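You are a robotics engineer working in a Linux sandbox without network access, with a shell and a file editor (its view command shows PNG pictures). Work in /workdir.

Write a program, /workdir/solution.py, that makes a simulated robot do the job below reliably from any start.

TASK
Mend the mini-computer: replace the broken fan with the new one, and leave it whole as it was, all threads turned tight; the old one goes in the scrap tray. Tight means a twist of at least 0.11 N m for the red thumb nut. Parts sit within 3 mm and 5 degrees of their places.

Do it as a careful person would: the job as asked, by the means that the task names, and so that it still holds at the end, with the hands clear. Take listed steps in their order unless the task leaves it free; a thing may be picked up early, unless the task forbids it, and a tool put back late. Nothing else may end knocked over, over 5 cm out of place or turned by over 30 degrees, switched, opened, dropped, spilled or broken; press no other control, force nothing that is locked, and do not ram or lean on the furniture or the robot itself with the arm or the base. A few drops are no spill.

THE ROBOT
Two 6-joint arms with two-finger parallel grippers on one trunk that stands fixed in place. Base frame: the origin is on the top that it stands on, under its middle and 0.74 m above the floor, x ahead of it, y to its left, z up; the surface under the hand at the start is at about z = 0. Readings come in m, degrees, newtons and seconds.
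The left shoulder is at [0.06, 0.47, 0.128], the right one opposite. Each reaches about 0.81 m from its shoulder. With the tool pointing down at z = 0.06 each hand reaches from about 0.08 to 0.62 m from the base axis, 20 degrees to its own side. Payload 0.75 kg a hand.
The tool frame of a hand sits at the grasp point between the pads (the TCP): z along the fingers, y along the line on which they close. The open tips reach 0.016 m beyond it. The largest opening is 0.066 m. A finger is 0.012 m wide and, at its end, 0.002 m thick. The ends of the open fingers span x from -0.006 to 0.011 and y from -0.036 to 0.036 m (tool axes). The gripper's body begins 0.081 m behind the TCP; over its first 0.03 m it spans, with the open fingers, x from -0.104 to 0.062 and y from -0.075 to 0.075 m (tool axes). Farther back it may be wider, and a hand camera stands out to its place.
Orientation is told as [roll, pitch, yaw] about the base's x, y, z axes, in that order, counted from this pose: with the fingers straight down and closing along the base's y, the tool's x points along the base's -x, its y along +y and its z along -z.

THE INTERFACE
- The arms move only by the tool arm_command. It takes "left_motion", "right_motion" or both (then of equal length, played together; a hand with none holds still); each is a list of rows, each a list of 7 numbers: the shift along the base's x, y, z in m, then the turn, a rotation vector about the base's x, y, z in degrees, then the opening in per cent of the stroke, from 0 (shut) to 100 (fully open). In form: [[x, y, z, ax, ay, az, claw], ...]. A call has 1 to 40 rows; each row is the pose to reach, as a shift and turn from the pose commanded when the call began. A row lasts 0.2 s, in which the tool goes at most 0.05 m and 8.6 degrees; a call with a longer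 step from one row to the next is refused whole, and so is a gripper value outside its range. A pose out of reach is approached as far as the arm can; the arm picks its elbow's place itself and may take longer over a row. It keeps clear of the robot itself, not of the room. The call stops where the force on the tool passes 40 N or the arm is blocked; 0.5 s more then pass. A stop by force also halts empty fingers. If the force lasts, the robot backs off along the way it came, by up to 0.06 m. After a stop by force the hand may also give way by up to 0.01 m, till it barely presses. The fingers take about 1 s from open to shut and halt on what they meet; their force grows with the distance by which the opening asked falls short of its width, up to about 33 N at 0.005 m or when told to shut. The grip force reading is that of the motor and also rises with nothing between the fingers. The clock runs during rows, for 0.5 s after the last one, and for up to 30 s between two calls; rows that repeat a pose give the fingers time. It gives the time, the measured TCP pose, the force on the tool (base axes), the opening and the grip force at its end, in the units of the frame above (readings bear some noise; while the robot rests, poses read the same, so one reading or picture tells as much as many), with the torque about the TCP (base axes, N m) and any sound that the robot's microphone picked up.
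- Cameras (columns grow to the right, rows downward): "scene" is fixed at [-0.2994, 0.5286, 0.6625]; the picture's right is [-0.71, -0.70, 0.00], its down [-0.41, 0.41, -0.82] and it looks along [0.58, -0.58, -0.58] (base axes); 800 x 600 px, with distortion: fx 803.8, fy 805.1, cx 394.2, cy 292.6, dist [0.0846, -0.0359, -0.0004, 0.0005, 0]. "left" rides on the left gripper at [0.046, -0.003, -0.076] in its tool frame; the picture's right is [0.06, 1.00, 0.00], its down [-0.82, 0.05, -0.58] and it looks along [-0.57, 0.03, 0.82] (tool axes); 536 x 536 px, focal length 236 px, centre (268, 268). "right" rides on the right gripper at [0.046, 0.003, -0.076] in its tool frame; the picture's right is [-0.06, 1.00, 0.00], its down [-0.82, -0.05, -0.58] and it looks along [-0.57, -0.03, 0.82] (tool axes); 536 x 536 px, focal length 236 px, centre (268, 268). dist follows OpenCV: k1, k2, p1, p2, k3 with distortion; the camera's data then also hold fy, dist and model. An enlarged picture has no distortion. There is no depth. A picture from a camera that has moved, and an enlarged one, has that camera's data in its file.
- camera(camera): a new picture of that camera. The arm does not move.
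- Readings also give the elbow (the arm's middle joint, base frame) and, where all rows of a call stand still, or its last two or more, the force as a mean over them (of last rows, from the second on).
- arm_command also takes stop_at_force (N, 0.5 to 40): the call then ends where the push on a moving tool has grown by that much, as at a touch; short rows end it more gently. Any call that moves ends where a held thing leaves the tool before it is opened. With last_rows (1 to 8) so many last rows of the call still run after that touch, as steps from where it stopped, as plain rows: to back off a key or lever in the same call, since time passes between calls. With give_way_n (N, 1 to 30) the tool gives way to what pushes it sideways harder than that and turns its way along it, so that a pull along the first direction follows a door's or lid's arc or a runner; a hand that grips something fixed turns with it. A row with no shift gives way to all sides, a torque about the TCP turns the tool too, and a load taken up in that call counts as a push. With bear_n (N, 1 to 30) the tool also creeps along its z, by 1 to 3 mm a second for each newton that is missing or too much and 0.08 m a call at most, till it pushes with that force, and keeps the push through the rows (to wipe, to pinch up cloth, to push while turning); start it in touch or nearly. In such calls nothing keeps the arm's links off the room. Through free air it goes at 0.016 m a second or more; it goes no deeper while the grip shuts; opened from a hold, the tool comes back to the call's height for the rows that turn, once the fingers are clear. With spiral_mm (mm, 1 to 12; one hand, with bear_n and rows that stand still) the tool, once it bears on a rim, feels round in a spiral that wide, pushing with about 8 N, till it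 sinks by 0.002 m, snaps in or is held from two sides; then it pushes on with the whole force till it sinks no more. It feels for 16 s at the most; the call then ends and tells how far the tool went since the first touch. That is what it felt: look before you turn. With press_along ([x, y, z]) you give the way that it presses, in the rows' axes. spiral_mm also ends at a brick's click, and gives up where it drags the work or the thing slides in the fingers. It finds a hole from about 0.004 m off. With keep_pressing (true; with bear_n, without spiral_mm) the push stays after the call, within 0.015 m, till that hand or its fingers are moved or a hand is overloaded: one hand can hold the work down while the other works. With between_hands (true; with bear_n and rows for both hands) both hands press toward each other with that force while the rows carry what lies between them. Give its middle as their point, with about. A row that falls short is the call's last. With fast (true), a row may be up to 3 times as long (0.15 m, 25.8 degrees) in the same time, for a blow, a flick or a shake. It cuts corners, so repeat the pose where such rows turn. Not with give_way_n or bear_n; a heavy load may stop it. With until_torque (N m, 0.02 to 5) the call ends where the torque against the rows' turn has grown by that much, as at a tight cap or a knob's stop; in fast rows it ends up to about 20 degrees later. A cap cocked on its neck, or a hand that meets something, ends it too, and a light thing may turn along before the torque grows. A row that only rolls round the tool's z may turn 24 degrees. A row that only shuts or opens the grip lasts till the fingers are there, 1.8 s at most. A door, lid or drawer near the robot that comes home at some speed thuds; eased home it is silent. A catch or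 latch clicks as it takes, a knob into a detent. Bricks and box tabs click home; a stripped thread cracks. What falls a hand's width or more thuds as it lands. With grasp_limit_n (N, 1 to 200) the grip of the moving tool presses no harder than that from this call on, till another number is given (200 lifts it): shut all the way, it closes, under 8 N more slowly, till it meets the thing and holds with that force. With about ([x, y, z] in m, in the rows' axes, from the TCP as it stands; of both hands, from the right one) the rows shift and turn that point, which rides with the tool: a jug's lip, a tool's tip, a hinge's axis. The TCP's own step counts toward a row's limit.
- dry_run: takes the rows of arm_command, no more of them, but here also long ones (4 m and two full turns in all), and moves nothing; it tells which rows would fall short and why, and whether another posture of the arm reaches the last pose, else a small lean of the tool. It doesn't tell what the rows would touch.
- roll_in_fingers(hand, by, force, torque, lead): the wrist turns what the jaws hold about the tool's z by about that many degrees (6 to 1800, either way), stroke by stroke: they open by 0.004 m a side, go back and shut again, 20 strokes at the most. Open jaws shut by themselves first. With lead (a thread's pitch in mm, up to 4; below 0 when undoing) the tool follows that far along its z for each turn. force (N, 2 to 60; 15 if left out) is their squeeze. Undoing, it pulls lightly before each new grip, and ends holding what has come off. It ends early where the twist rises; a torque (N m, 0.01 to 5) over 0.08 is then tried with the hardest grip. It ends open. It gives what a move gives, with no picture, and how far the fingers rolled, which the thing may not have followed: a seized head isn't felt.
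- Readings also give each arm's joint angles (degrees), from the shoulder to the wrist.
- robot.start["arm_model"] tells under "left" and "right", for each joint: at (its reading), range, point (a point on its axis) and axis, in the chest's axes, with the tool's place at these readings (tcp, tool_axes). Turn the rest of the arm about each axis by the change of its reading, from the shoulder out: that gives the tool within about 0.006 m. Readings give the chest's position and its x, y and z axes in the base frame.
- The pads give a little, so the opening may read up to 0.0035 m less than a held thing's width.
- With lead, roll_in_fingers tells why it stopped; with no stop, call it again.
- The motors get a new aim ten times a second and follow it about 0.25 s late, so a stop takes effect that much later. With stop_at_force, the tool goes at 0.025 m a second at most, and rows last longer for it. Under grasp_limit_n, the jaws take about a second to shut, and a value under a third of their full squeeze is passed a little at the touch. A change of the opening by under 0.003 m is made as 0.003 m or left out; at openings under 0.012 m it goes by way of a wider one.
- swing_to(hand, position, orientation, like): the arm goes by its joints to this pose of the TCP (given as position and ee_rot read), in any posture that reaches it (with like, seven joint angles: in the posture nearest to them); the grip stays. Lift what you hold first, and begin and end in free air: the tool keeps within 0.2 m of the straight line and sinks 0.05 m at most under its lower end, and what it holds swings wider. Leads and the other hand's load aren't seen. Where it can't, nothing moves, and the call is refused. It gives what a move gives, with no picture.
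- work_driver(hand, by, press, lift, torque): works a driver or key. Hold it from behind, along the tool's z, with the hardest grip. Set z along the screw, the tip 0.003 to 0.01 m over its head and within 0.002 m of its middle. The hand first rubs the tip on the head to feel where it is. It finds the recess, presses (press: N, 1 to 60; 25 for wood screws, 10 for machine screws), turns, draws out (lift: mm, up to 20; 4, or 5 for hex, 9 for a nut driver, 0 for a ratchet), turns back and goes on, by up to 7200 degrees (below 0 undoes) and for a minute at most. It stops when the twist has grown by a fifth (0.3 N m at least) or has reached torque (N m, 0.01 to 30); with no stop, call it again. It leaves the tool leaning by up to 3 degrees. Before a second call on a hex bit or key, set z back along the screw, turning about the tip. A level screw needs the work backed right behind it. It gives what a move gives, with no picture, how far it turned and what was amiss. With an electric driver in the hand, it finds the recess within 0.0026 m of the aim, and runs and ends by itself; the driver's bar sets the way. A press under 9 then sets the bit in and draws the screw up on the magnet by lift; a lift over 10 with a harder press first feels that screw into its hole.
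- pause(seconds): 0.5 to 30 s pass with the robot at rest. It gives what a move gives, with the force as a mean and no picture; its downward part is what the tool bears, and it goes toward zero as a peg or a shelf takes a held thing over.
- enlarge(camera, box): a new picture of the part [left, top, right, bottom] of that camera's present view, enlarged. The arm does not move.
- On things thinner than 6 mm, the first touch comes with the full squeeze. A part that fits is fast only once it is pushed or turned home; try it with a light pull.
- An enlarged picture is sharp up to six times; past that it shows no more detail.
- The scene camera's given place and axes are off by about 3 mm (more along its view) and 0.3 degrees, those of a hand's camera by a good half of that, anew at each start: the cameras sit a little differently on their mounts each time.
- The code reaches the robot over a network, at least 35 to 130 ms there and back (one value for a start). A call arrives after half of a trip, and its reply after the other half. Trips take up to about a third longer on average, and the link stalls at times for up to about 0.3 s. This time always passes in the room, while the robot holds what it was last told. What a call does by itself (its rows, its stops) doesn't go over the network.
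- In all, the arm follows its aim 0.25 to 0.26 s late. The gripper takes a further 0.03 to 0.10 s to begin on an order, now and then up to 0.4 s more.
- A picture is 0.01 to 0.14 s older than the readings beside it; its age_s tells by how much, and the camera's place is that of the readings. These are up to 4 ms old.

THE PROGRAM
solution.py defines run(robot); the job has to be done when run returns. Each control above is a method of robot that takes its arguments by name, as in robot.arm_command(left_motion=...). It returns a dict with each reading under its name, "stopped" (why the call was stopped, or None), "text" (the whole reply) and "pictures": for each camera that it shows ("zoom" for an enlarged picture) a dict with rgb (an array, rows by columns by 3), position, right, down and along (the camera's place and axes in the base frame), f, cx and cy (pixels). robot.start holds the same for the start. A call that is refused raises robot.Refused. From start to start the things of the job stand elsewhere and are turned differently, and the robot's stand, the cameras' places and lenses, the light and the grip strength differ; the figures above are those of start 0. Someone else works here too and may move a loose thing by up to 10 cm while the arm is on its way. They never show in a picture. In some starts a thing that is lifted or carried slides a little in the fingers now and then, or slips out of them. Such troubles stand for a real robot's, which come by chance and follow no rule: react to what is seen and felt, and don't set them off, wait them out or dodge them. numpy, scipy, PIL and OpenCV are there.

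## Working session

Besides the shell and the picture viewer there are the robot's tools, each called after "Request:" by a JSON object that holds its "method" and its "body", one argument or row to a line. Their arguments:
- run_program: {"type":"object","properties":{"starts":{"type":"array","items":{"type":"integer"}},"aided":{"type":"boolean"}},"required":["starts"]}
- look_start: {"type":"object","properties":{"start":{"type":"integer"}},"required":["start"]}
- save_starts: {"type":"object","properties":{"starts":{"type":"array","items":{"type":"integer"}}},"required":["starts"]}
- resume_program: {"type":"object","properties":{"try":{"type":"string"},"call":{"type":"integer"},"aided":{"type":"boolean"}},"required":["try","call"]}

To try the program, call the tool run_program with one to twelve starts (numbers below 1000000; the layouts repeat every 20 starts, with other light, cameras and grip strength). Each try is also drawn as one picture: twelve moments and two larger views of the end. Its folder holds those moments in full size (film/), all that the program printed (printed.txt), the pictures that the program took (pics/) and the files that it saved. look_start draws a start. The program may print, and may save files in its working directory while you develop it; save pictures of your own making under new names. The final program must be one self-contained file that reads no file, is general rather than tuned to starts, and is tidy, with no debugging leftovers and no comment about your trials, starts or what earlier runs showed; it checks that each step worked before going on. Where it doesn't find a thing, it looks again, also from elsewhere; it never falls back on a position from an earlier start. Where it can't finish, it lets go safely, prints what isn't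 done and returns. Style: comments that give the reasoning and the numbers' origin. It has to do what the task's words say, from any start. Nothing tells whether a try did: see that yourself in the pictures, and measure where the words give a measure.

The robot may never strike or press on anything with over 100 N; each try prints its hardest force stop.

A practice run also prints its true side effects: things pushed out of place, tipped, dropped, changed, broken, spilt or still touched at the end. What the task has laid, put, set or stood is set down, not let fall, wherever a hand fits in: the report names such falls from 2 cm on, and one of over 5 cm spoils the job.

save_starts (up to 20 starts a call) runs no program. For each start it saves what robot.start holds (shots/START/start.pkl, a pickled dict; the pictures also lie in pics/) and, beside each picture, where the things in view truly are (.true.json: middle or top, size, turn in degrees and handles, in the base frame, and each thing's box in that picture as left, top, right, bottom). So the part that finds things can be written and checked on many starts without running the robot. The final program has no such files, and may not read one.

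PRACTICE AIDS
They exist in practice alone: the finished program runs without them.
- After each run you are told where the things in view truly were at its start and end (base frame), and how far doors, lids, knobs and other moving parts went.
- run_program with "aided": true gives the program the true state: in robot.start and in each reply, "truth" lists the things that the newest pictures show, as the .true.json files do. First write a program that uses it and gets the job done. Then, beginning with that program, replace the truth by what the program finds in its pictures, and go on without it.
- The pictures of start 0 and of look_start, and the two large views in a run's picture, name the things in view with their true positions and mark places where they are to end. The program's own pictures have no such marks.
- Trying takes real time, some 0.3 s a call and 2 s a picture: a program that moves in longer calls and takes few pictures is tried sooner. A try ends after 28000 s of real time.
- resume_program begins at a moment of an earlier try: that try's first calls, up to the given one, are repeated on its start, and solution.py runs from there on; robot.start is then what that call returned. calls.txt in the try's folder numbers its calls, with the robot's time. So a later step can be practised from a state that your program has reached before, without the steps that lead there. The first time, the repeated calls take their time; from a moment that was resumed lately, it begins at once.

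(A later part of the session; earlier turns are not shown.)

View /workdir/w/o.png

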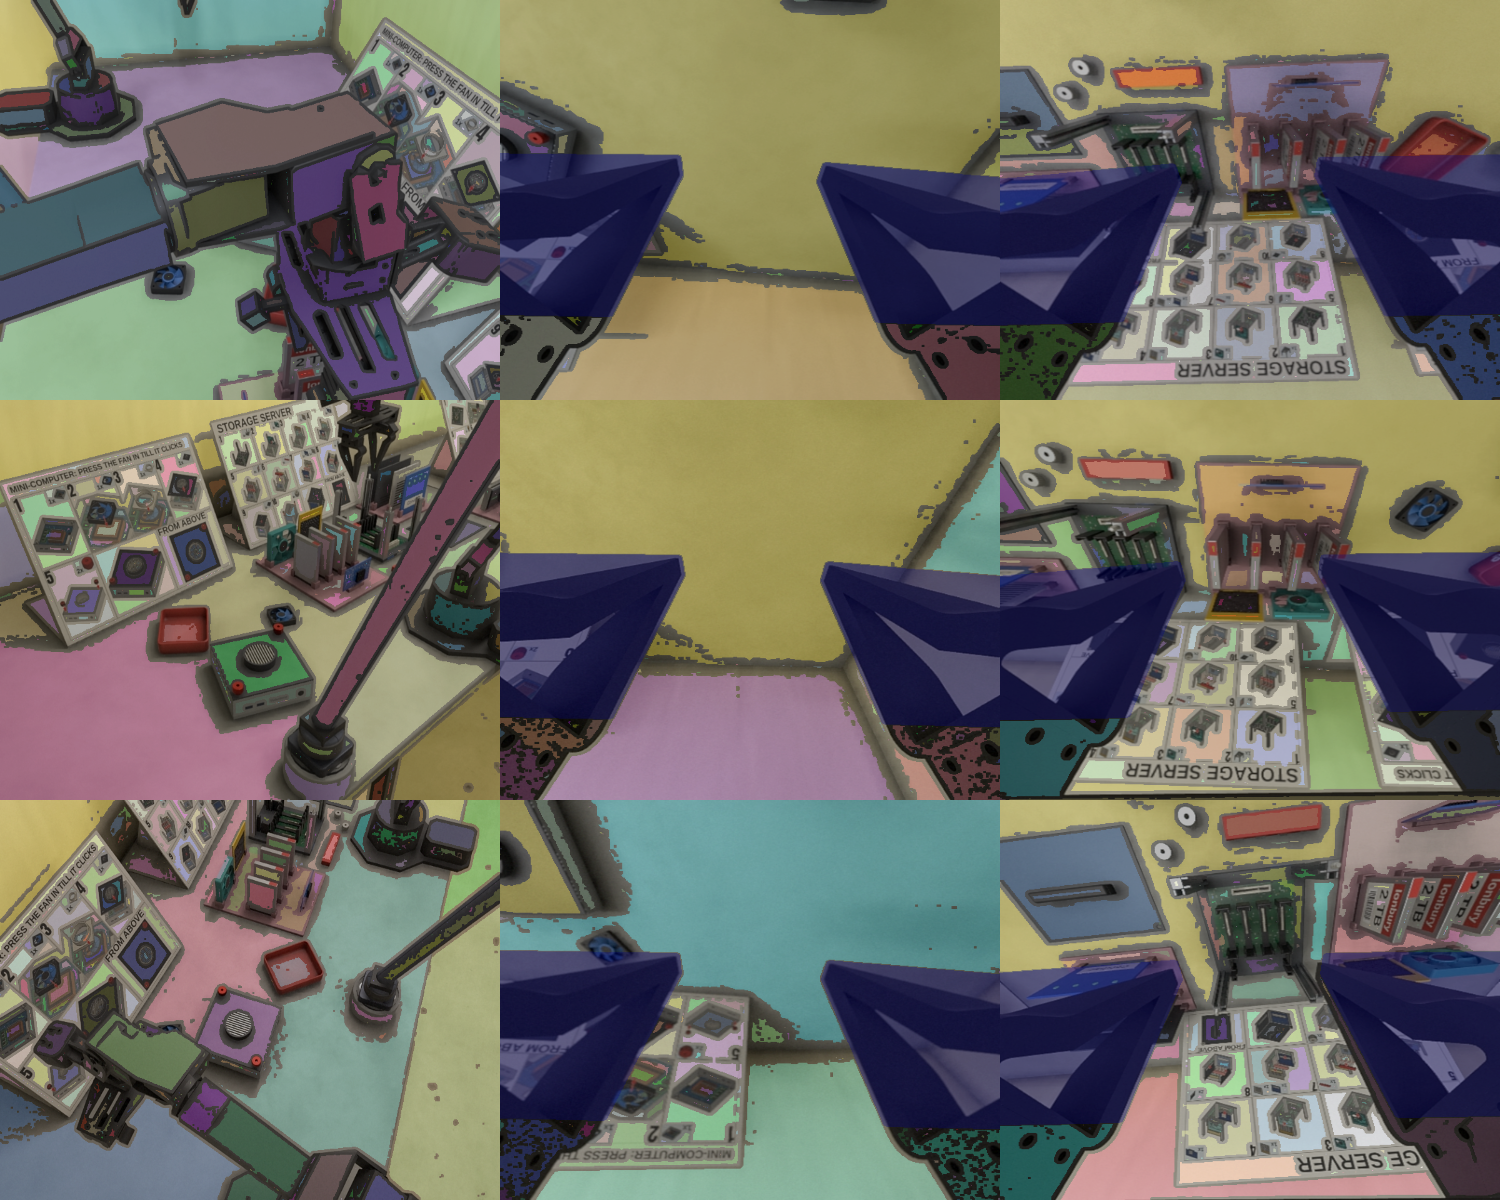

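```bash
cd /workdir && wc -l src/* && cat src/10_geo.py src/20_vision.py
```

```text
   92 src/10_geo.py
  351 src/20_vision.py
  183 src/25_shapes.py
   45 src/30_kin.py
  136 src/40_arm.py
  187 src/45_eye.py
  237 src/50_bench.py
  197 src/55_look.py
  276 src/60_handling.py
  268 src/70_job.py
 1972 total
import copy
from contextlib import suppress
from functools import partial

import cv2
import numpy as np
from numpy.linalg import inv, norm
from scipy.spatial.transform import Rotation

MM = 0.001
UP = np.array([0.0, 0.0, 1.0])


# ---------------------------------------------------------------- poses (4 x 4; m and degrees)

def pose(position=(0, 0, 0), turn=(0, 0, 0)):
    """The pose with this position and this rotation vector."""
    T = np.eye(4)
    T[:3, :3] = Rotation.from_rotvec(np.array(turn, float), degrees=True).as_matrix()
    T[:3, 3] = position
    return T


def from_axes(axes, position):
    """The pose nearest to three rounded axes."""
    u, _, v = np.linalg.svd(np.array(axes, float).T)
    T = pose(position)
    T[:3, :3] = u @ v
    return T


def flat(x, y, z, yaw):
    return pose((x, y, z), (0, 0, yaw))


def spun(yaw):
    return flat(0, 0, 0, yaw)


def raised(T, dz):
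    return pose((0, 0, dz)) @ T


def drawn_back(T, distance):
    """Tool pose T, drawn back along the fingers."""
    return T @ pose((0, 0, -distance))


def apply(T, points):
    return np.asarray(points) @ T[:3, :3].T + T[:3, 3]


def turn_of(R):
    return Rotation.from_matrix(R[:3, :3]).as_rotvec(degrees=True)


def gap(A, B):
    """The shift and the turn, in base axes, that take pose A to pose B."""
    return np.r_[B[:3, 3] - A[:3, 3], turn_of(B[:3, :3] @ A[:3, :3].T)]


def moved(T, step):
    """The inverse of gap: T after that shift, and that turn about its own origin."""
    out = pose(T[:3, 3] + step[:3], step[3:])
    out[:3, :3] = out[:3, :3] @ T[:3, :3]
    return out


def yaw_of(T):
    return np.degrees(np.arctan2(T[1, 0] - T[0, 1], T[0, 0] + T[1, 1]))


def tilt_of(T):
    return np.degrees(np.arccos(np.clip(T[2, 2], -1, 1)))


def levelled(T, z):
    return flat(T[0, 3], T[1, 3], z, yaw_of(T))


def wrap(angle, period=360.0):
    return (angle + period / 2) % period - period / 2


def apart(A, B):
    return norm(A[:2, 3] - B[:2, 3])


# The tool's axes with the fingers straight down and no yaw.
FINGERS_DOWN = np.diag([-1.0, 1.0, -1.0, 1.0])
UPSIDE_DOWN = pose(turn=(180, 0, 0))


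# ---------------------------------------------------------------- fitting shapes to pictures

# How red, green and blue change on crossing an edge outward. Changes are taken as shares of the
# local value, which makes them independent of the light and of the camera's colour cast.
LIGHTER = np.array([1, 1, 1]) / 3
REDDER = np.array([1.0, -0.5, -0.5])
BLUER = np.array([-1.0, 0.0, 1.0])
WARMER = np.array([1.0, 0.0, 0.0])
ANY = np.zeros(3)


class Edges:
    """Points along the edges of a shape, in its own frame.

    out points across the edge, tone says how the colour changes that way, and drop is the height
    of the wall under the edge: where that wall faces the camera, its foot is the outline."""

    def __init__(self, point, out, tone, drop=0.0, along=None):
        self.point, self.out = np.array(point, float), np.array(out, float)
        self.tone = np.broadcast_to(tone, self.point.shape)
        self.drop = np.broadcast_to(drop, len(self.point))
        self.along = np.cross(UP, self.out) if along is None else np.array(along, float)

    def __add__(self, other):
        return Edges(*(np.concatenate([getattr(self, k), getattr(other, k)])
                       for k in ("point", "out", "tone", "drop", "along")))

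    def __getitem__(self, which):
        return Edges(self.point[which], self.out[which], self.tone[which], self.drop[which], self.along[which])

    def seen_from(self, eye):
        """The points that show from there, with their directions out and along, and their tones."""
        facing = ((eye - self.point) * self.out).sum(1) > 0
        return self.point - (facing * self.drop)[:, None] * UP, self.out, self.along, self.tone


class Aspects:
    """Edges that change with the angle between a thing's axis and the line of sight.

    table holds them for equal shares of 0 to 180 degrees. Those of a round thing are given as
    seen from its x side, and are turned toward the eye."""

    def __init__(self, table, is_round=False):
        self.table, self.is_round = table, is_round

    def __add__(self, other):
        return Aspects([a + b for a, b in zip(self.table, other.table)], self.is_round)

    def __getitem__(self, which):
        return Aspects([edges[which] for edges in self.table], self.is_round)

    def seen_from(self, eye):
        x, y, z = eye - 7 * MM * UP
        edges = self.table[int(np.arctan2(np.hypot(x, y), z) / np.pi * (len(self.table) - 1e-9))]
        if not self.is_round:
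            return edges.seen_from(eye)
        turn = spun(np.degrees(np.arctan2(y, x)))[:3, :3].T
        return edges.point @ turn, edges.out @ turn, edges.along @ turn, edges.tone


def rectangle(half, z, tone, drop=0.0, corner=1.5, n=30):
    """The four sides of a rectangle (mm), without its corners."""
    point, out = [], []
    for o in np.array([[1, 0, 0], [0, 1, 0], [-1, 0, 0], [0, -1, 0]]):
        reach, length = np.broadcast_to(half, 2)[::1 if o[0] else -1]
        s = np.linspace(-1, 1, n)[:, None] * (length - corner)
        point += list(o * reach + s * np.cross(UP, o) + z * UP)
        out += [o] * n
    return Edges(np.array(point) * MM, out, tone, drop * MM)


def circle(radius, z, tone, drop=0.0, at=(0, 0), n=48):
    a = (np.arange(n) + 0.5) * 2 * np.pi / n
    out = np.c_[np.cos(a), np.sin(a), 0 * a]
    return Edges((out * radius + [*at, z]) * MM, out, tone, drop * MM)


# Points on a fan's blades.
BLADES = (circle(13, 8, ANY, n=24) + circle(18, 8, ANY, n=24)).point


class View:
    """A picture with its camera's pose; hidden marks the pixels that the robot itself covers."""

    def __init__(self, picture, camera_pose=None):
        self.data = picture
        self.pose = self.told_pose(picture) if camera_pose is None else camera_pose
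        self.smooth = cv2.GaussianBlur(picture["rgb"].astype(np.float32) + 12, (0, 0), 0.7)
        self.size = np.array(self.smooth.shape[1::-1])
        self.hidden = np.zeros(self.smooth.shape[:2], np.uint8)
        self.focal = np.array([picture["f"], picture.get("fy", picture["f"])])
        self.centre = np.array([picture["cx"], picture["cy"]]) - 0.5
        self.blurred = {}

    @staticmethod
    def told_pose(picture):
        return from_axes([picture[k] for k in ("right", "down", "along")], picture["position"])

    def project(self, points):
        p = (points - self.pose[:3, 3]) @ self.pose[:3, :3]
        x = p[..., :2] / np.maximum(p[..., 2:], 0.004)
        if self.data.get("dist") is not None:
            k1, k2 = self.data["dist"][:2]
            r2 = np.minimum((x ** 2).sum(-1, keepdims=True), 1.0)
            x = x * (1 + k1 * r2 + k2 * r2 ** 2)
        return x * self.focal + self.centre

    def pixel_size(self, point):
        return norm(point - self.pose[:3, 3]) / self.focal[0]

    def hide(self, points, margin=2):
        """Mark the convex body with these corners as covering what lies behind it."""
        hull = cv2.convexHull(np.round(self.project(points)).astype(np.int32))
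        cv2.fillConvexPoly(self.hidden, hull, 1)
        cv2.polylines(self.hidden, [hull], True, 1, 2 * margin + 1)

    def simplified(self, shape, T):
        """This view without the stripes of a shape at about T. The dark gaps of a grille are closed.
        For a knurled red thing the first channel tells only what is red, and the others the light."""
        if not (shape.stripes or shape.red):
            return self
        view = copy.copy(self)
        view.blurred = {}
        if shape.red:
            red, green = self.smooth[..., :1], self.smooth[..., 1:2]
            view.smooth = np.dstack([1 + np.clip(4 * (red - green) / (red + green) - 0.3, 0, 1), red, red])
        else:
            middle, beside = self.project(apply(T, [(0, 0, shape.top), (shape.stripes, 0, shape.top)]))
            size = 2 * int(min(norm(beside - middle), 40) / 2) + 3
            view.smooth = cv2.morphologyEx(self.smooth, cv2.MORPH_CLOSE,
                                           cv2.getStructuringElement(cv2.MORPH_ELLIPSE, (size, size)))
        return view

    def index(self, uv):
        """The flat index of the nearest pixels, and whether these show the room."""
        ij = np.round(uv).astype(int)
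        inside = ((ij >= 2) & (ij < self.size - 2)).all(-1)
        k = np.where(inside, ij[..., 1] * self.size[0] + ij[..., 0], 0)
        return k, inside & (self.hidden.ravel()[k] == 0)

    def slopes(self, blur):
        """The colour steps to the right and downward, spread over about blur pixels. Gentle
        slopes, such as the rim of a shadow, are left out."""
        sigma = 1.4 ** round(np.log(np.clip(blur, 0.7, 25)) / np.log(1.4))
        if sigma not in self.blurred:
            du, dv = (cv2.Sobel(np.log(self.smooth), -1, *d) / 8 for d in ((1, 0), (0, 1)))
            steep = (du ** 2 + dv ** 2).mean(-1, keepdims=True)
            keep = steep / (steep + 0.015 ** 2) * (self.hidden[..., None] == 0)
            self.blurred[sigma] = [cv2.GaussianBlur(d * keep, (0, 0), sigma).reshape(-1, 3)
                                   * 2.5 * np.hypot(sigma, 1) for d in (du, dv)]
        return self.blurred[sigma]

    def crossing(self, edges, T):
        """The edge points of a shape at T, their pixels, their directions across and along, and their tones."""
        points, out, along, tone = edges.seen_from(apply(inv(T), self.pose[:3, 3]))
        uv, out, along = self.project(apply(T, [points, points + 1e-4 * out, points + 1e-4 * along]))
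        along = (along - uv) / (norm(along - uv, axis=1, keepdims=True) + 1e-12)
        across = along[:, ::-1] * [1, -1]
        return points, uv, across * np.sign(((out - uv) * across).sum(1))[:, None], along, tone

    def steepness(self, T):
        """The cosine of the angle between the z axis of T and the way from it to the camera."""
        sight = self.pose[:3, 3] - T[:3, 3]
        return T[:3, 2] @ sight / norm(sight)


def strength(change, tone):
    """How strongly these colour changes go the expected way."""
    return np.where(tone.any(-1), (change * tone).sum(-1), norm(change, axis=-1) / np.sqrt(3))


def search(view, edges, poses, shifts, blur):
    """Scores (0 to 1) of a shape at each of the poses, shifted by each of the shifts.

    blur (m) is how far off an edge may be and still count. What is hidden scores a little, so
    that a part half behind a finger is still found, but one wholly hidden is not."""
    middle = pose(shifts.mean(0))
    du, dv = view.slopes(blur / view.pixel_size((middle @ poses[0])[:3, 3]))
    scores = []
    for T in poses:
        points, _, across, along, tone = view.crossing(edges, middle @ T)
        k, seen = view.index(view.project(apply(T, points) + shifts[:, None]))
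        right, down = du[k], dv[k]
        # A change along the edge counts against it, or any busy patch would score well.
        s, against = (strength(right * way[:, :1] + down * way[:, 1:], tone) for way in (across, along))
        s -= abs(against)
        scores.append(np.where(seen, np.maximum(s / (abs(s) + 0.15), -0.3), 0.12).mean(1))
    return np.array(scores)


class Fit:
    """A shape's pose, the share of its visible edge points that lie on edges in the picture,
    the share that is visible, and the pose's covariance (shift and turn in base axes)."""

    def __init__(self, T, match, shown, spread):
        self.pose, self.match, self.shown, self.spread = T, match, shown, spread

    def worth(self):
        return self.match * min(self.shown, 0.6)


def refine(view, edges, T, reach, doubt, start=None):
    """Pull a shape at about T onto the edges in the picture.

    reach (m) is how far to look for them at first; doubt holds the six standard deviations of T
    (m, degrees), which keep what the picture can't tell where it was."""
    prior, start = np.diag(1 / np.square(doubt)), T if start is None else start
    unit = np.array([1e-5] * 3 + [1e-2] * 3)
    span = float(np.clip(reach / view.pixel_size(T[:3, 3]), 3, 40))
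    # The mean of three lines across an edge, 0.7 mm apart, evens out a nut's knurls.
    beside = max(1.5, 0.7 * MM / view.pixel_size(T[:3, 3]))
    for span in [span * 0.55 ** i for i in range(8) if span * 0.55 ** i > 2.6] + [2.5, 2.0]:
        points, uv, across, along, tone = view.crossing(edges, T)
        steps = np.arange(-np.ceil(span) - 1.5, np.ceil(span) + 1.6, 0.5)
        line = uv[:, None] + steps[:, None] * across[:, None]
        profile = np.mean([cv2.remap(view.smooth, (line + k * along[:, None]).astype(np.float32), None,
                                     cv2.INTER_LINEAR, borderMode=cv2.BORDER_REPLICATE)
                           for k in (-beside, 0, beside)], axis=0)
        change = (profile[:, 4:] - profile[:, :-4]) / profile.mean(1, keepdims=True)
        s = strength(change, tone[:, None])
        steps = steps[2:-2]
        peak = (s[:, 1:-1] >= s[:, :-2]) & (s[:, 1:-1] >= s[:, 2:]) & (s[:, 1:-1] > 0.04)
        rank = peak * np.sqrt(abs(s[:, 1:-1])) * np.exp(-0.5 * (steps[1:-1] / span) ** 2)
        row, i = np.arange(len(uv)), rank.argmax(1) + 1
        a, b, c = s[row, i - 1], s[row, i], s[row, i + 1]
        offset = steps[i] + 0.25 * (a - c) / np.minimum(a - 2 * b + c, -1e-6) * peak.any(1)
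        found = uv + offset[:, None] * across
        seen = view.index(uv)[1]
        good = seen & view.index(found)[1] & peak.any(1)

        def miss(T):
            return ((view.project(apply(T, points)) - found) * across).sum(1)

        for k in range(5):
            r = miss(T)
            J = np.array([miss(moved(T, d)) - r for d in np.diag(unit)]).T / unit
            scale = max(0.6, span * 0.6 ** (k + 1))
            w = good / (1 + (r / scale) ** 2) ** 2 / scale ** 2
            information = J.T @ (J * w[:, None]) + prior
            T = moved(T, -np.linalg.solve(information, J.T @ (w * r) + prior @ gap(start, T)))
    on_edge = good & (abs(miss(T)) < max(0.8, 0.25 * MM / view.pixel_size(T[:3, 3])))
    refine.last = on_edge, seen
    return Fit(T, on_edge.sum() / max(seen.sum(), 1), seen.mean(), inv(information))


def fit_shape(view, shape, T, reach, doubt, start=None):
    """refine with all of a shape's edges. The two fans differ mainly in the colour of their blades."""
    fit = refine(view.simplified(shape, T) if shape.red else view, shape.edges, T, reach, doubt, start)
    if shape.period and abs(view.steepness(fit.pose)) < 0.3:
        # Seen on edge, a flat thing would match any straight line.
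        fit.match /= 2
    if shape.blue is not None:
        k, seen = view.index(view.project(apply(fit.pose, BLADES)))
        red, _, blue = view.smooth.reshape(-1, 3)[k[seen]].T
        if seen.any() and (np.median((blue - red) / (blue + red)) > 0.16) != shape.blue:
            fit.match /= 2
    return fit


def sweep(view, edges, poses, radius, step, each):
    """The best places for a shape's edges in any of the poses, shifted by up to radius.

    Perspective changes its look from place to place, so a wide search goes tile by tile; each
    tile gives so many places. They come as (score, pose), the best first."""
    cells = int(radius / step + 0.5)
    grid = np.mgrid[-cells:cells + 1, -cells:cells + 1, 0:1].reshape(3, -1).T
    grid = grid[norm(grid, axis=1) <= cells + 0.5]
    grid = grid[view.index(view.project(poses[0][:3, 3] + grid * step))[1] | (cells < 20)]
    tiles, axes, found = np.round(grid / 21), np.array(poses)[:, :3, :3], []
    for tile in np.unique(tiles, axis=0):
        shifts = grid[(tiles == tile).all(1)] * step
        scores = search(view, edges[::2], poses, shifts, 0.7 * step)
        for _ in range(each):
            i, j = np.unravel_index(scores.argmax(), scores.shape)
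            found.append((scores[i, j], pose(shifts[j]) @ poses[i]))
            alike = (axes * axes[i]).sum((1, 2)) > 1 + 2 * np.cos(np.radians(30))
            scores[np.ix_(alike, norm(shifts - shifts[j], axis=1) < 2.5 * step)] = -1
    return sorted(found, key=lambda f: -f[0])


def locate(view, shape, guess, doubt):
    """The best fit of a shape within three times doubt (as in refine) of the guess."""
    radius, swing = 3 * max(doubt[:2]), min(3 * doubt[5], shape.period / 2)
    step = np.clip(radius / 40, shape.grain, 1.7 * shape.grain)
    yaws = np.linspace(-swing, swing, 2 * int(swing / np.degrees(step / shape.radius) + 0.5) + 1)
    coarse = view.simplified(shape, guess)
    found = sweep(coarse, shape.outline, [guess @ spun(a) for a in yaws], radius, step, 2)
    fits = [fit_shape(view, shape, guess, 0.6 * MM, doubt)] if radius < 0.03 else []
    for score, T in found[:6]:
        for reach in (1.5 * step + doubt[2], 0.7 * step) * int(score > 0.7 * found[0][0]):
            rough = refine(coarse, shape.outline, T, reach, doubt)
            fits.append(fit_shape(view, shape, rough.pose, 0.6 * MM, doubt, T))
    best = max(fits or [Fit(guess, 0.0, 0.0, np.eye(6))], key=Fit.worth)
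    # A fit may have caught only some of its edges. Its neighbours are tried: nearer or farther,
    # aside, tilted, turned, and one stripe on.
    sight = best.pose[:3, 3] - view.pose[:3, 3]
    hops = np.diag(np.minimum(1.5 * np.array(doubt), [1.5 * MM, 1.5 * MM, 3 * MM, 3, 3, 4]))
    hops[2, :2] = sight[:2] / sight[2] * hops[2, 2]
    if shape.stripes:
        hops = np.vstack([hops, np.r_[shape.stripes * best.pose[:3, 0], 0, 0, 0]])
    for _ in range(3):
        if best.match > 0.9 or best.match < 0.15:
            break
        start = moved(best.pose, np.r_[0, 0, gap(best.pose, guess)[2:5], 0])
        hop = max((fit_shape(view, shape, moved(best.pose, h), 1.5 * MM, doubt, start)
                   for h in (*hops, *-hops)), key=Fit.worth)
        if hop.worth() < 1.03 * best.worth():
            break
        best = hop
    return best


def fallen_poses(view, shape, point):
    """The poses, apart from its yaw, in which a shape may be seen at point, or a little nearer or
    farther. A nut rests on an end or on its side. A flat thing may lean anyhow, but is only told
    while one of its faces shows well."""
    sight = view.pose[:3, 3] - point
    if shape.rests:
        turns = [rest @ pose((0, 0, -shape.top / 2)) for rest in shape.rests]
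    else:
        facing = pose(turn=np.cross(UP, sight) * np.degrees(np.arccos(sight[2] / norm(sight))) / norm(sight[:2]))
        faces = [pose((0, 0, -shape.top))] + [UPSIDE_DOWN] * isinstance(shape.core, Aspects)
        # A circle looks the same at opposite slants, so half of the ways round are enough.
        turns = [facing @ spun(way) @ pose(turn=(slant, 0, 0)) @ face for face in faces
                 for slant, n in ((0, 1), (35, 4), (52, 6), (64, 8)) for way in np.arange(n) * 180 / n]
    return [pose(point + nearer * sight) @ turn for nearer in (0, -0.13, 0.13) for turn in turns]


def locate_askew(view, shape, point, radius):
    """The best fit of a shape that lies anyhow within radius of point. Its round core is sought
    first, which tells its place and slant; only then is its yaw tried."""
    coarse, step = view.simplified(shape, pose(point)), 2 * MM
    doubt = [0.01] * 3 + [10 if shape.period else 2] * 2 + [10]
    cores = [refine(coarse, shape.core, T, reach, doubt) for reach in (step, 2 * step) for _, T
             in sweep(coarse, shape.core, fallen_poses(view, shape, point), radius, step, 8)[:20]]
    starts, fits = [], [Fit(pose(point), 0.0, 0.0, np.eye(6))]
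    for core in sorted(cores, key=Fit.worth, reverse=True):
        T = core.pose
        if len(starts) < 8 and all(apart(T, S) > 5 * MM or T[:3, 2] @ S[:3, 2] < 0.97 for S in starts):
            starts.append(T)
            if shape.period:
                middle = apply(T, view.crossing(shape.core, T)[0].mean(0))
                sight = view.pose[:3, 3] - middle
                starts.append(pose(middle, 180 * sight / norm(sight)) @ pose(-middle) @ T)
    for T in starts:
        for yaw in range(0, shape.period or 1, 10):
            rough = refine(coarse, shape.outline, T @ spun(yaw), max(shape.radius / 14, MM), doubt)
            fits.append(fit_shape(view, shape, rough.pose, 0.6 * MM, doubt))
    fits = sorted(fits, key=Fit.worth)[-3:]
    return max(fits + [locate(view, shape, fit.pose, np.array(doubt) * 0.3) for fit in fits], key=Fit.worth)
```

```bash
cd /workdir && cat src/25_shapes.py src/30_kin.py
```

```text
# ---------------------------------------------------------------- the shapes (mm)

# The largest opening, and how far the finger tips reach beyond the TCP.
STROKE, TIPS = 66 * MM, 16 * MM


def finger_edges(width):
    """The outline of both fingers as their own camera sees them, in tool axes."""
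    near_tip, far_tip = np.array([8.55, -0.09, 16.2]), np.array([-1.5, 0.07, 15.5])
    back, front = np.array([12.55, -12.6, -6.75]), np.array([-17.1, -4.33, -26.75])
    point, out, along = [], [], []
    for side in np.array([[1, 1, 1], [1, -1, 1]]):
        for a, b, o, t in ((near_tip, back, (1, 0, 1), np.linspace(0.06, 0.8, 20)),
                           (near_tip, far_tip, (0, 1, 0.3), np.linspace(0.2, 0.8, 8)),
                           (far_tip, front, (0, 1, 0), np.linspace(0.05, 0.95, 30))):
            point += list(((a + t[:, None] * (b - a)) * MM - [0, width / 2, 0]) * side)
            out += [o * side] * len(t)
            along += [(b - a) * side / norm(b - a)] * len(t)
    return Edges(point, out, LIGHTER, along=along)


def finger_bodies(width):
    """Corner points of two convex bodies that cover the fingers in their own camera's picture."""
    corners = np.array([[8.6, 0, 16.2], [-1.5, 0, 15.5], [14, -12.6, -6.8], [14, -80, -6.8],
                        [-25, -6.5, -48], [-25, -80, -48]]) * MM - [0, width / 2, 0]
    return [corners, corners * [1, -1, 1]]


def finger_points(width):
    """Points on the fingers, in tool axes. They are wedges that end 2 mm thick."""
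    return np.array([(x, side * (width / 2 / MM + y), 16 - back)
                     for back in (0, 4, 8, 12, 17, 23, 30, 38, 48, 60) for side in (-1, 1)
                     for x in (-3 - 0.37 * back, 3, 10) for y in (0, 2 + 0.5 * back)]) * MM


# Points on the gripper's body, on its camera and on the wrist, in tool axes.
HAND_POINTS = np.array(
    [(x, y, z) for x in (-104, -65, -20, 20, 62) for y in (-70, -25, 25, 70) for z in (-81, -111)]
    + [(70, y, -70) for y in (-25, 25)]
    + [(x, y, z) for x in (-45, 45) for y in (-45, 45) for z in (-160, -220)]) * MM


class Shape:
    """What a thing looks like. Its origin is the middle of its underside.

    outline is searched for, detail only helps the last fit, and core is what is round of it.
    period (degrees) is the turn after which it looks the same, 0 if it is round. half and height
    give a box round it, and blocks, as (x, y, half length, half width, top), a closer model. sure
    is the match from which a fit needs no second thought; under least it is taken for chance.
    A striped patch is searched for by its outline, with the gaps closed, or the fit would lock on
    to the wrong stripe. rests are the ways it can lie, if there are only a few."""

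    def __init__(self, outline, detail, period, half, height, sure,
                 core=None, rests=None, blocks=None, striped=None, red=False, blue=None):
        self.outline = outline + striped if striped else outline
        self.edges = outline + detail if detail else outline
        self.core, self.rests = core or striped or outline, rests
        self.period, self.sure, self.least, self.red, self.blue = period, sure, 0.85 * sure, red, blue
        self.stripes = 4.5 * MM if striped else 0
        self.blocks = np.array(blocks or [(0, 0, *np.broadcast_to(half, 2), height)]) * MM
        self.top = self.blocks[:, 4].max()
        corners = np.array([[1, 1], [1, -1], [-1, -1], [-1, 1]]) * half
        if not period:
            corners = circle(half, 0, ANY, n=12).point[:, :2] / MM
        self.radius = norm(corners[0]) * MM
        self.body = np.array([[*c, z] for c in corners for z in (0, height)]) * MM
        self.cloud = np.mgrid[-1:1:4j, -1:1:4j, 0:1:2j].reshape(3, -1).T * self.body.max(0)
        self.grain = np.clip(self.radius / 14, 2 * MM, 4 * MM)


def walls(x, y, top):
    """The blocks of four walls, 3 mm thick, with these outer half sizes."""
    return [block for side in (-1, 1) for block in
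            ((side * (x - 1.5), 0, 1.5, y, top), (0, side * (y - 1.5), x, 1.5, top))]


def grille():
    """The lid's eleven bright bars, 1.8 mm wide and 4.5 mm apart, in a ring of 25 mm radius."""
    point, out = [], []
    for x in np.arange(-5, 6) * 4.5:
        half = np.sqrt(25 ** 2 - x ** 2)
        for side in (-1, 1):
            point += [(x + side * 0.9, y * half, 16.8) for y in (-0.6, 0.6)]
            point += [(x, side * half, 17)]
            out += [(side, 0, 0)] * 2 + [(x / 25, side * half / 25, 0)]
    return Edges(np.array(point) * MM, out, -LIGHTER)


def screw_holes(z, tone, n):
    first, *others = (circle(1.5, z, tone, at=(x, y), n=n) for x in (-20.25, 20.25) for y in (-20.25, 20.25))
    return sum(others, first)


def struts():
    """The cross under a fan, 2.1 mm wide."""
    ways = [spun(yaw) for yaw in (0, 90, 180, 270)]
    point = [apply(way, (x, side * 1.05, 0)) for way in ways for x in (4, 7.5, 14, 20) for side in (-1, 1)]
    return Edges(np.array(point) * MM, [way[:3, 1] for way in ways for _ in range(8)], ANY)


def fan_shapes(label_tone, blue):
    """A fan as it lies level, as it looks from afar, where its holes don't show, and as it looks
    at any slant. It is known by its hub and its screw holes, whatever it lies on."""
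    label, hub = circle(8.05, 11.6, label_tone, n=32), circle(10.1, 1, -LIGHTER, n=24)
    near = Shape(rectangle(25, 12, ANY, corner=5, n=8) + label + screw_holes(12, LIGHTER, 8),
                 circle(23.3, 12, ANY, n=32), 90, 25, 12, 0.64, blue=blue)
    far = Shape(rectangle(25, 12, LIGHTER, drop=12, corner=5, n=16) + label,
                circle(23.3, 12, ANY, n=24), 90, 25, 12, 0.6, blue=blue)
    top, under = (screw_holes(z, ANY, 4) + circle(23.3, z, ANY, n=24) + rectangle(25, z, ANY, corner=5, n=4)
                  + rectangle(25, z, ANY, drop=2 * z - 12, corner=4, n=8) for z in (12, 0))
    fallen = Shape(Aspects([label + top, hub + under + struts()]), None, 90, 25, 12, 0.72,
                   core=Aspects([label, hub]), blue=blue)
    return near, far, fallen


def silhouette(rings, angle):
    """The outline of a red, convex body through these rings (radius, z), as seen from its x side
    at this angle to its axis, and a test of which points it covers."""
    frame = pose(turn=(0, angle, 0))[:3, :3]
    points = np.vstack([circle(*ring, ANY).point for ring in rings]) @ frame
    hull = points[cv2.convexHull(np.float32(points[:, :2] / MM), returnPoints=False).ravel()]
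    loop = np.vstack([hull, hull[:1]])
    way = np.r_[0, np.cumsum(norm(np.diff(loop[:, :2], axis=0), axis=1))]
    point = np.array([np.interp(np.linspace(0, way[-1], 46, endpoint=False), way, c) for c in loop.T]).T
    along = (np.roll(point, -1, 0) - np.roll(point, 1, 0)) * [1, 1, 0] / MM

    def covers(others):
        return (((others @ frame)[:, None] - point) * np.cross(along, UP)).sum(-1).max(1) < 0

    return Edges(point @ frame.T, np.cross(along, UP) @ frame.T, -WARMER, along=along @ frame.T), covers


def fallen_nut_shape(standing):
    """A nut that stands on either end, or one that lies on its side. Its knurled, chamfered body
    sits on a collar. Seen steeply, the wall of one that stands mirrors the ground and isn't red."""
    outlines, holes = [], []
    for angle in range(5, 180, 10):
        body, in_body = silhouette([(8, 3), (9.3, 4.3), (9.3, 12.7), (8, 14)], angle)
        collar, in_collar = silhouette([(6.2, 0), (6.2, 4)], angle)
        outline = body[~in_collar(body.point)] + collar[~in_body(collar.point)]
        if standing and abs(angle - 90) > 50:
            outline = circle(9.15, 13.1 if angle < 90 else 4, -WARMER, n=44)
        outlines.append(outline)
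        holes.append(circle(2.75, 14 * (angle < 90), LIGHTER - WARMER / 3,
                            n=int(16 * np.cos(np.radians(angle)) ** 2)))
    on_side = [spun(way) @ pose(turn=(90, 0, 0)) for way in range(0, 360, 20)]
    return Shape(Aspects(outlines, True), Aspects(holes, True), 0, 9, 14, 0.7,
                 rests=[np.eye(4), UPSIDE_DOWN] if standing else on_side, red=True)


STUDS = [(58, 58), (-58, -58)]
# A nut rises by this much, in turns of 0.8 mm, before it is off its thread.
THREAD, PITCH = 5 * MM, 0.8 * MM
STUD_SHAPE = Shape(circle(2.5, 7.2, -LIGHTER, drop=7.2, n=24), None, 0, 2.5, 8, 0.5)
NUT_SHAPE = Shape(circle(8.75, 13.1, -REDDER, n=44) + circle(2.78, 14, WARMER, n=24), circle(8.2, 14, ANY, n=16),
                  0, 9, 14, 0.6)
STANDING_NUT_SHAPE, LYING_NUT_SHAPE = fallen_nut_shape(True), fallen_nut_shape(False)
CASE_SHAPE = Shape(
    rectangle(67, 42, LIGHTER - BLUER / 4),
    sum((circle(5.9, 42, -LIGHTER, at=stud, n=16) for stud in STUDS), rectangle(70, 42, ANY, n=16)),
    180, 70, 53, 0.65,
    blocks=[(0, 0, 70, 70, 11), (0, 0, 28, 28, 27.5), *walls(70, 70, 42),
            *[(*stud, half, half, top) for stud in STUDS for half, top in ((6, 42), (2.5, 53))]])
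LID_EDGES = rectangle(70, 3, LIGHTER - BLUER / 2, drop=3)
LID_SHAPE = Shape(LID_EDGES, grille(), 180, 70, 3, 0.8, striped=circle(24.5, 17, -LIGHTER, n=64),
                  blocks=[(0, 0, 70, 70, 3), (0, 0, 25, 25, 17)])
DUCT_FOOT, DUCT_BORE = rectangle(27.5, 5.5, ANY, drop=5.5, n=16), circle(20.9, 16.8, LIGHTER, n=32)
DUCT_RING, DUCT_MOUTH = circle(23.6, 16.8, -LIGHTER, n=24), circle(20.9, 4.2, LIGHTER, n=40)
DUCT_SHAPE = Shape(DUCT_FOOT + DUCT_BORE, DUCT_RING, 90, 27.5, 17, 0.62)
FALLEN_DUCT_SHAPE = Shape(
    Aspects([DUCT_SHAPE.edges, rectangle(27.5, 0, ANY, drop=-5.5, n=16) + DUCT_MOUTH]), None,
    90, 27.5, 17, 0.7, core=Aspects([DUCT_BORE, DUCT_MOUTH]))
# From afar only the nuts tell which of the lid's diagonals is which.
SHUT_SHAPE = Shape(sum((circle(8.6, 16.2, -REDDER, drop=13.2, at=stud, n=24) for stud in STUDS),
                       LID_EDGES), None, 180, 70, 3, 0.75)
NEW_FAN_SHAPE, FAR_NEW_FAN_SHAPE, FALLEN_NEW_FAN_SHAPE = fan_shapes(LIGHTER + BLUER / 2, True)
OLD_FAN_SHAPE, FAR_OLD_FAN_SHAPE, FALLEN_OLD_FAN_SHAPE = fan_shapes(-LIGHTER, False)
# What stays within this box is in the tray, though it may lean on a wall.
TRAY_FLOOR, TRAY_SPACE = 4 * MM, np.array([57, 50, 40]) * MM
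TRAY_SHAPE = Shape(rectangle((54.5, 47), 26, -REDDER, drop=21.5, corner=12), None,
                   180, (55, 47.5), 26, 0.8, blocks=[(0, 0, 55, 47.5, 4), *walls(55, 47.5, 26)])


# ---------------------------------------------------------------- the arms' kinematics

class Chain:
    """An arm's six joints (the model's third is fixed); angles in degrees."""

    def __init__(self, model, chest):
        self.used = [i for i, (low, high) in enumerate(model["range"]) if high > low]
        self.at, self.range = (np.array(model[k], float)[self.used] for k in ("at", "range"))
        self.axis = np.array(model["axis"], float)[self.used]
        self.axis /= norm(self.axis, axis=1, keepdims=True)
        self.point = np.array(model["point"])[self.used] + chest
        self.tool = from_axes(model["tool_axes"], np.array(model["tcp"]) + chest)

    def frames(self, q):
        """The tool's pose, and each joint's axis and a point on it."""
        T, axes, points = np.eye(4), [], []
        turns = Rotation.from_rotvec(self.axis * (q - self.at)[:, None], degrees=True).as_matrix()
        for R, axis, point in zip(turns, self.axis, self.point):
            axes.append(T[:3, :3] @ axis)
            points.append(apply(T, point))
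            step = np.eye(4)
            step[:3, :3], step[:3, 3] = R, point - R @ point
            T = T @ step
        return T @ self.tool, np.array(axes), np.array(points)

    def forward(self, q):
        return self.frames(q)[0]

    def jacobian(self, q):
        """The tool's shift (m) and turn (degrees) for one degree of each joint."""
        T, axes, points = self.frames(q)
        return np.vstack([np.radians(np.cross(axes, T[:3, 3] - points)).T, axes.T])

    def inverse(self, T, q):
        """The angles nearest to q that give pose T, or None. The roll may lie outside its range."""
        for _ in range(60):
            step = gap(self.forward(q), T)
            if norm(step[:3]) < 1e-6 and norm(step[3:]) < 1e-3:
                return q
            step = np.linalg.lstsq(self.jacobian(q), step, rcond=1e-9)[0]
            q = q + step * min(1, 20 / abs(step).max())
            q = np.r_[np.clip(q[:5], *self.range[:5].T), wrap(q[5])]
        return None
```

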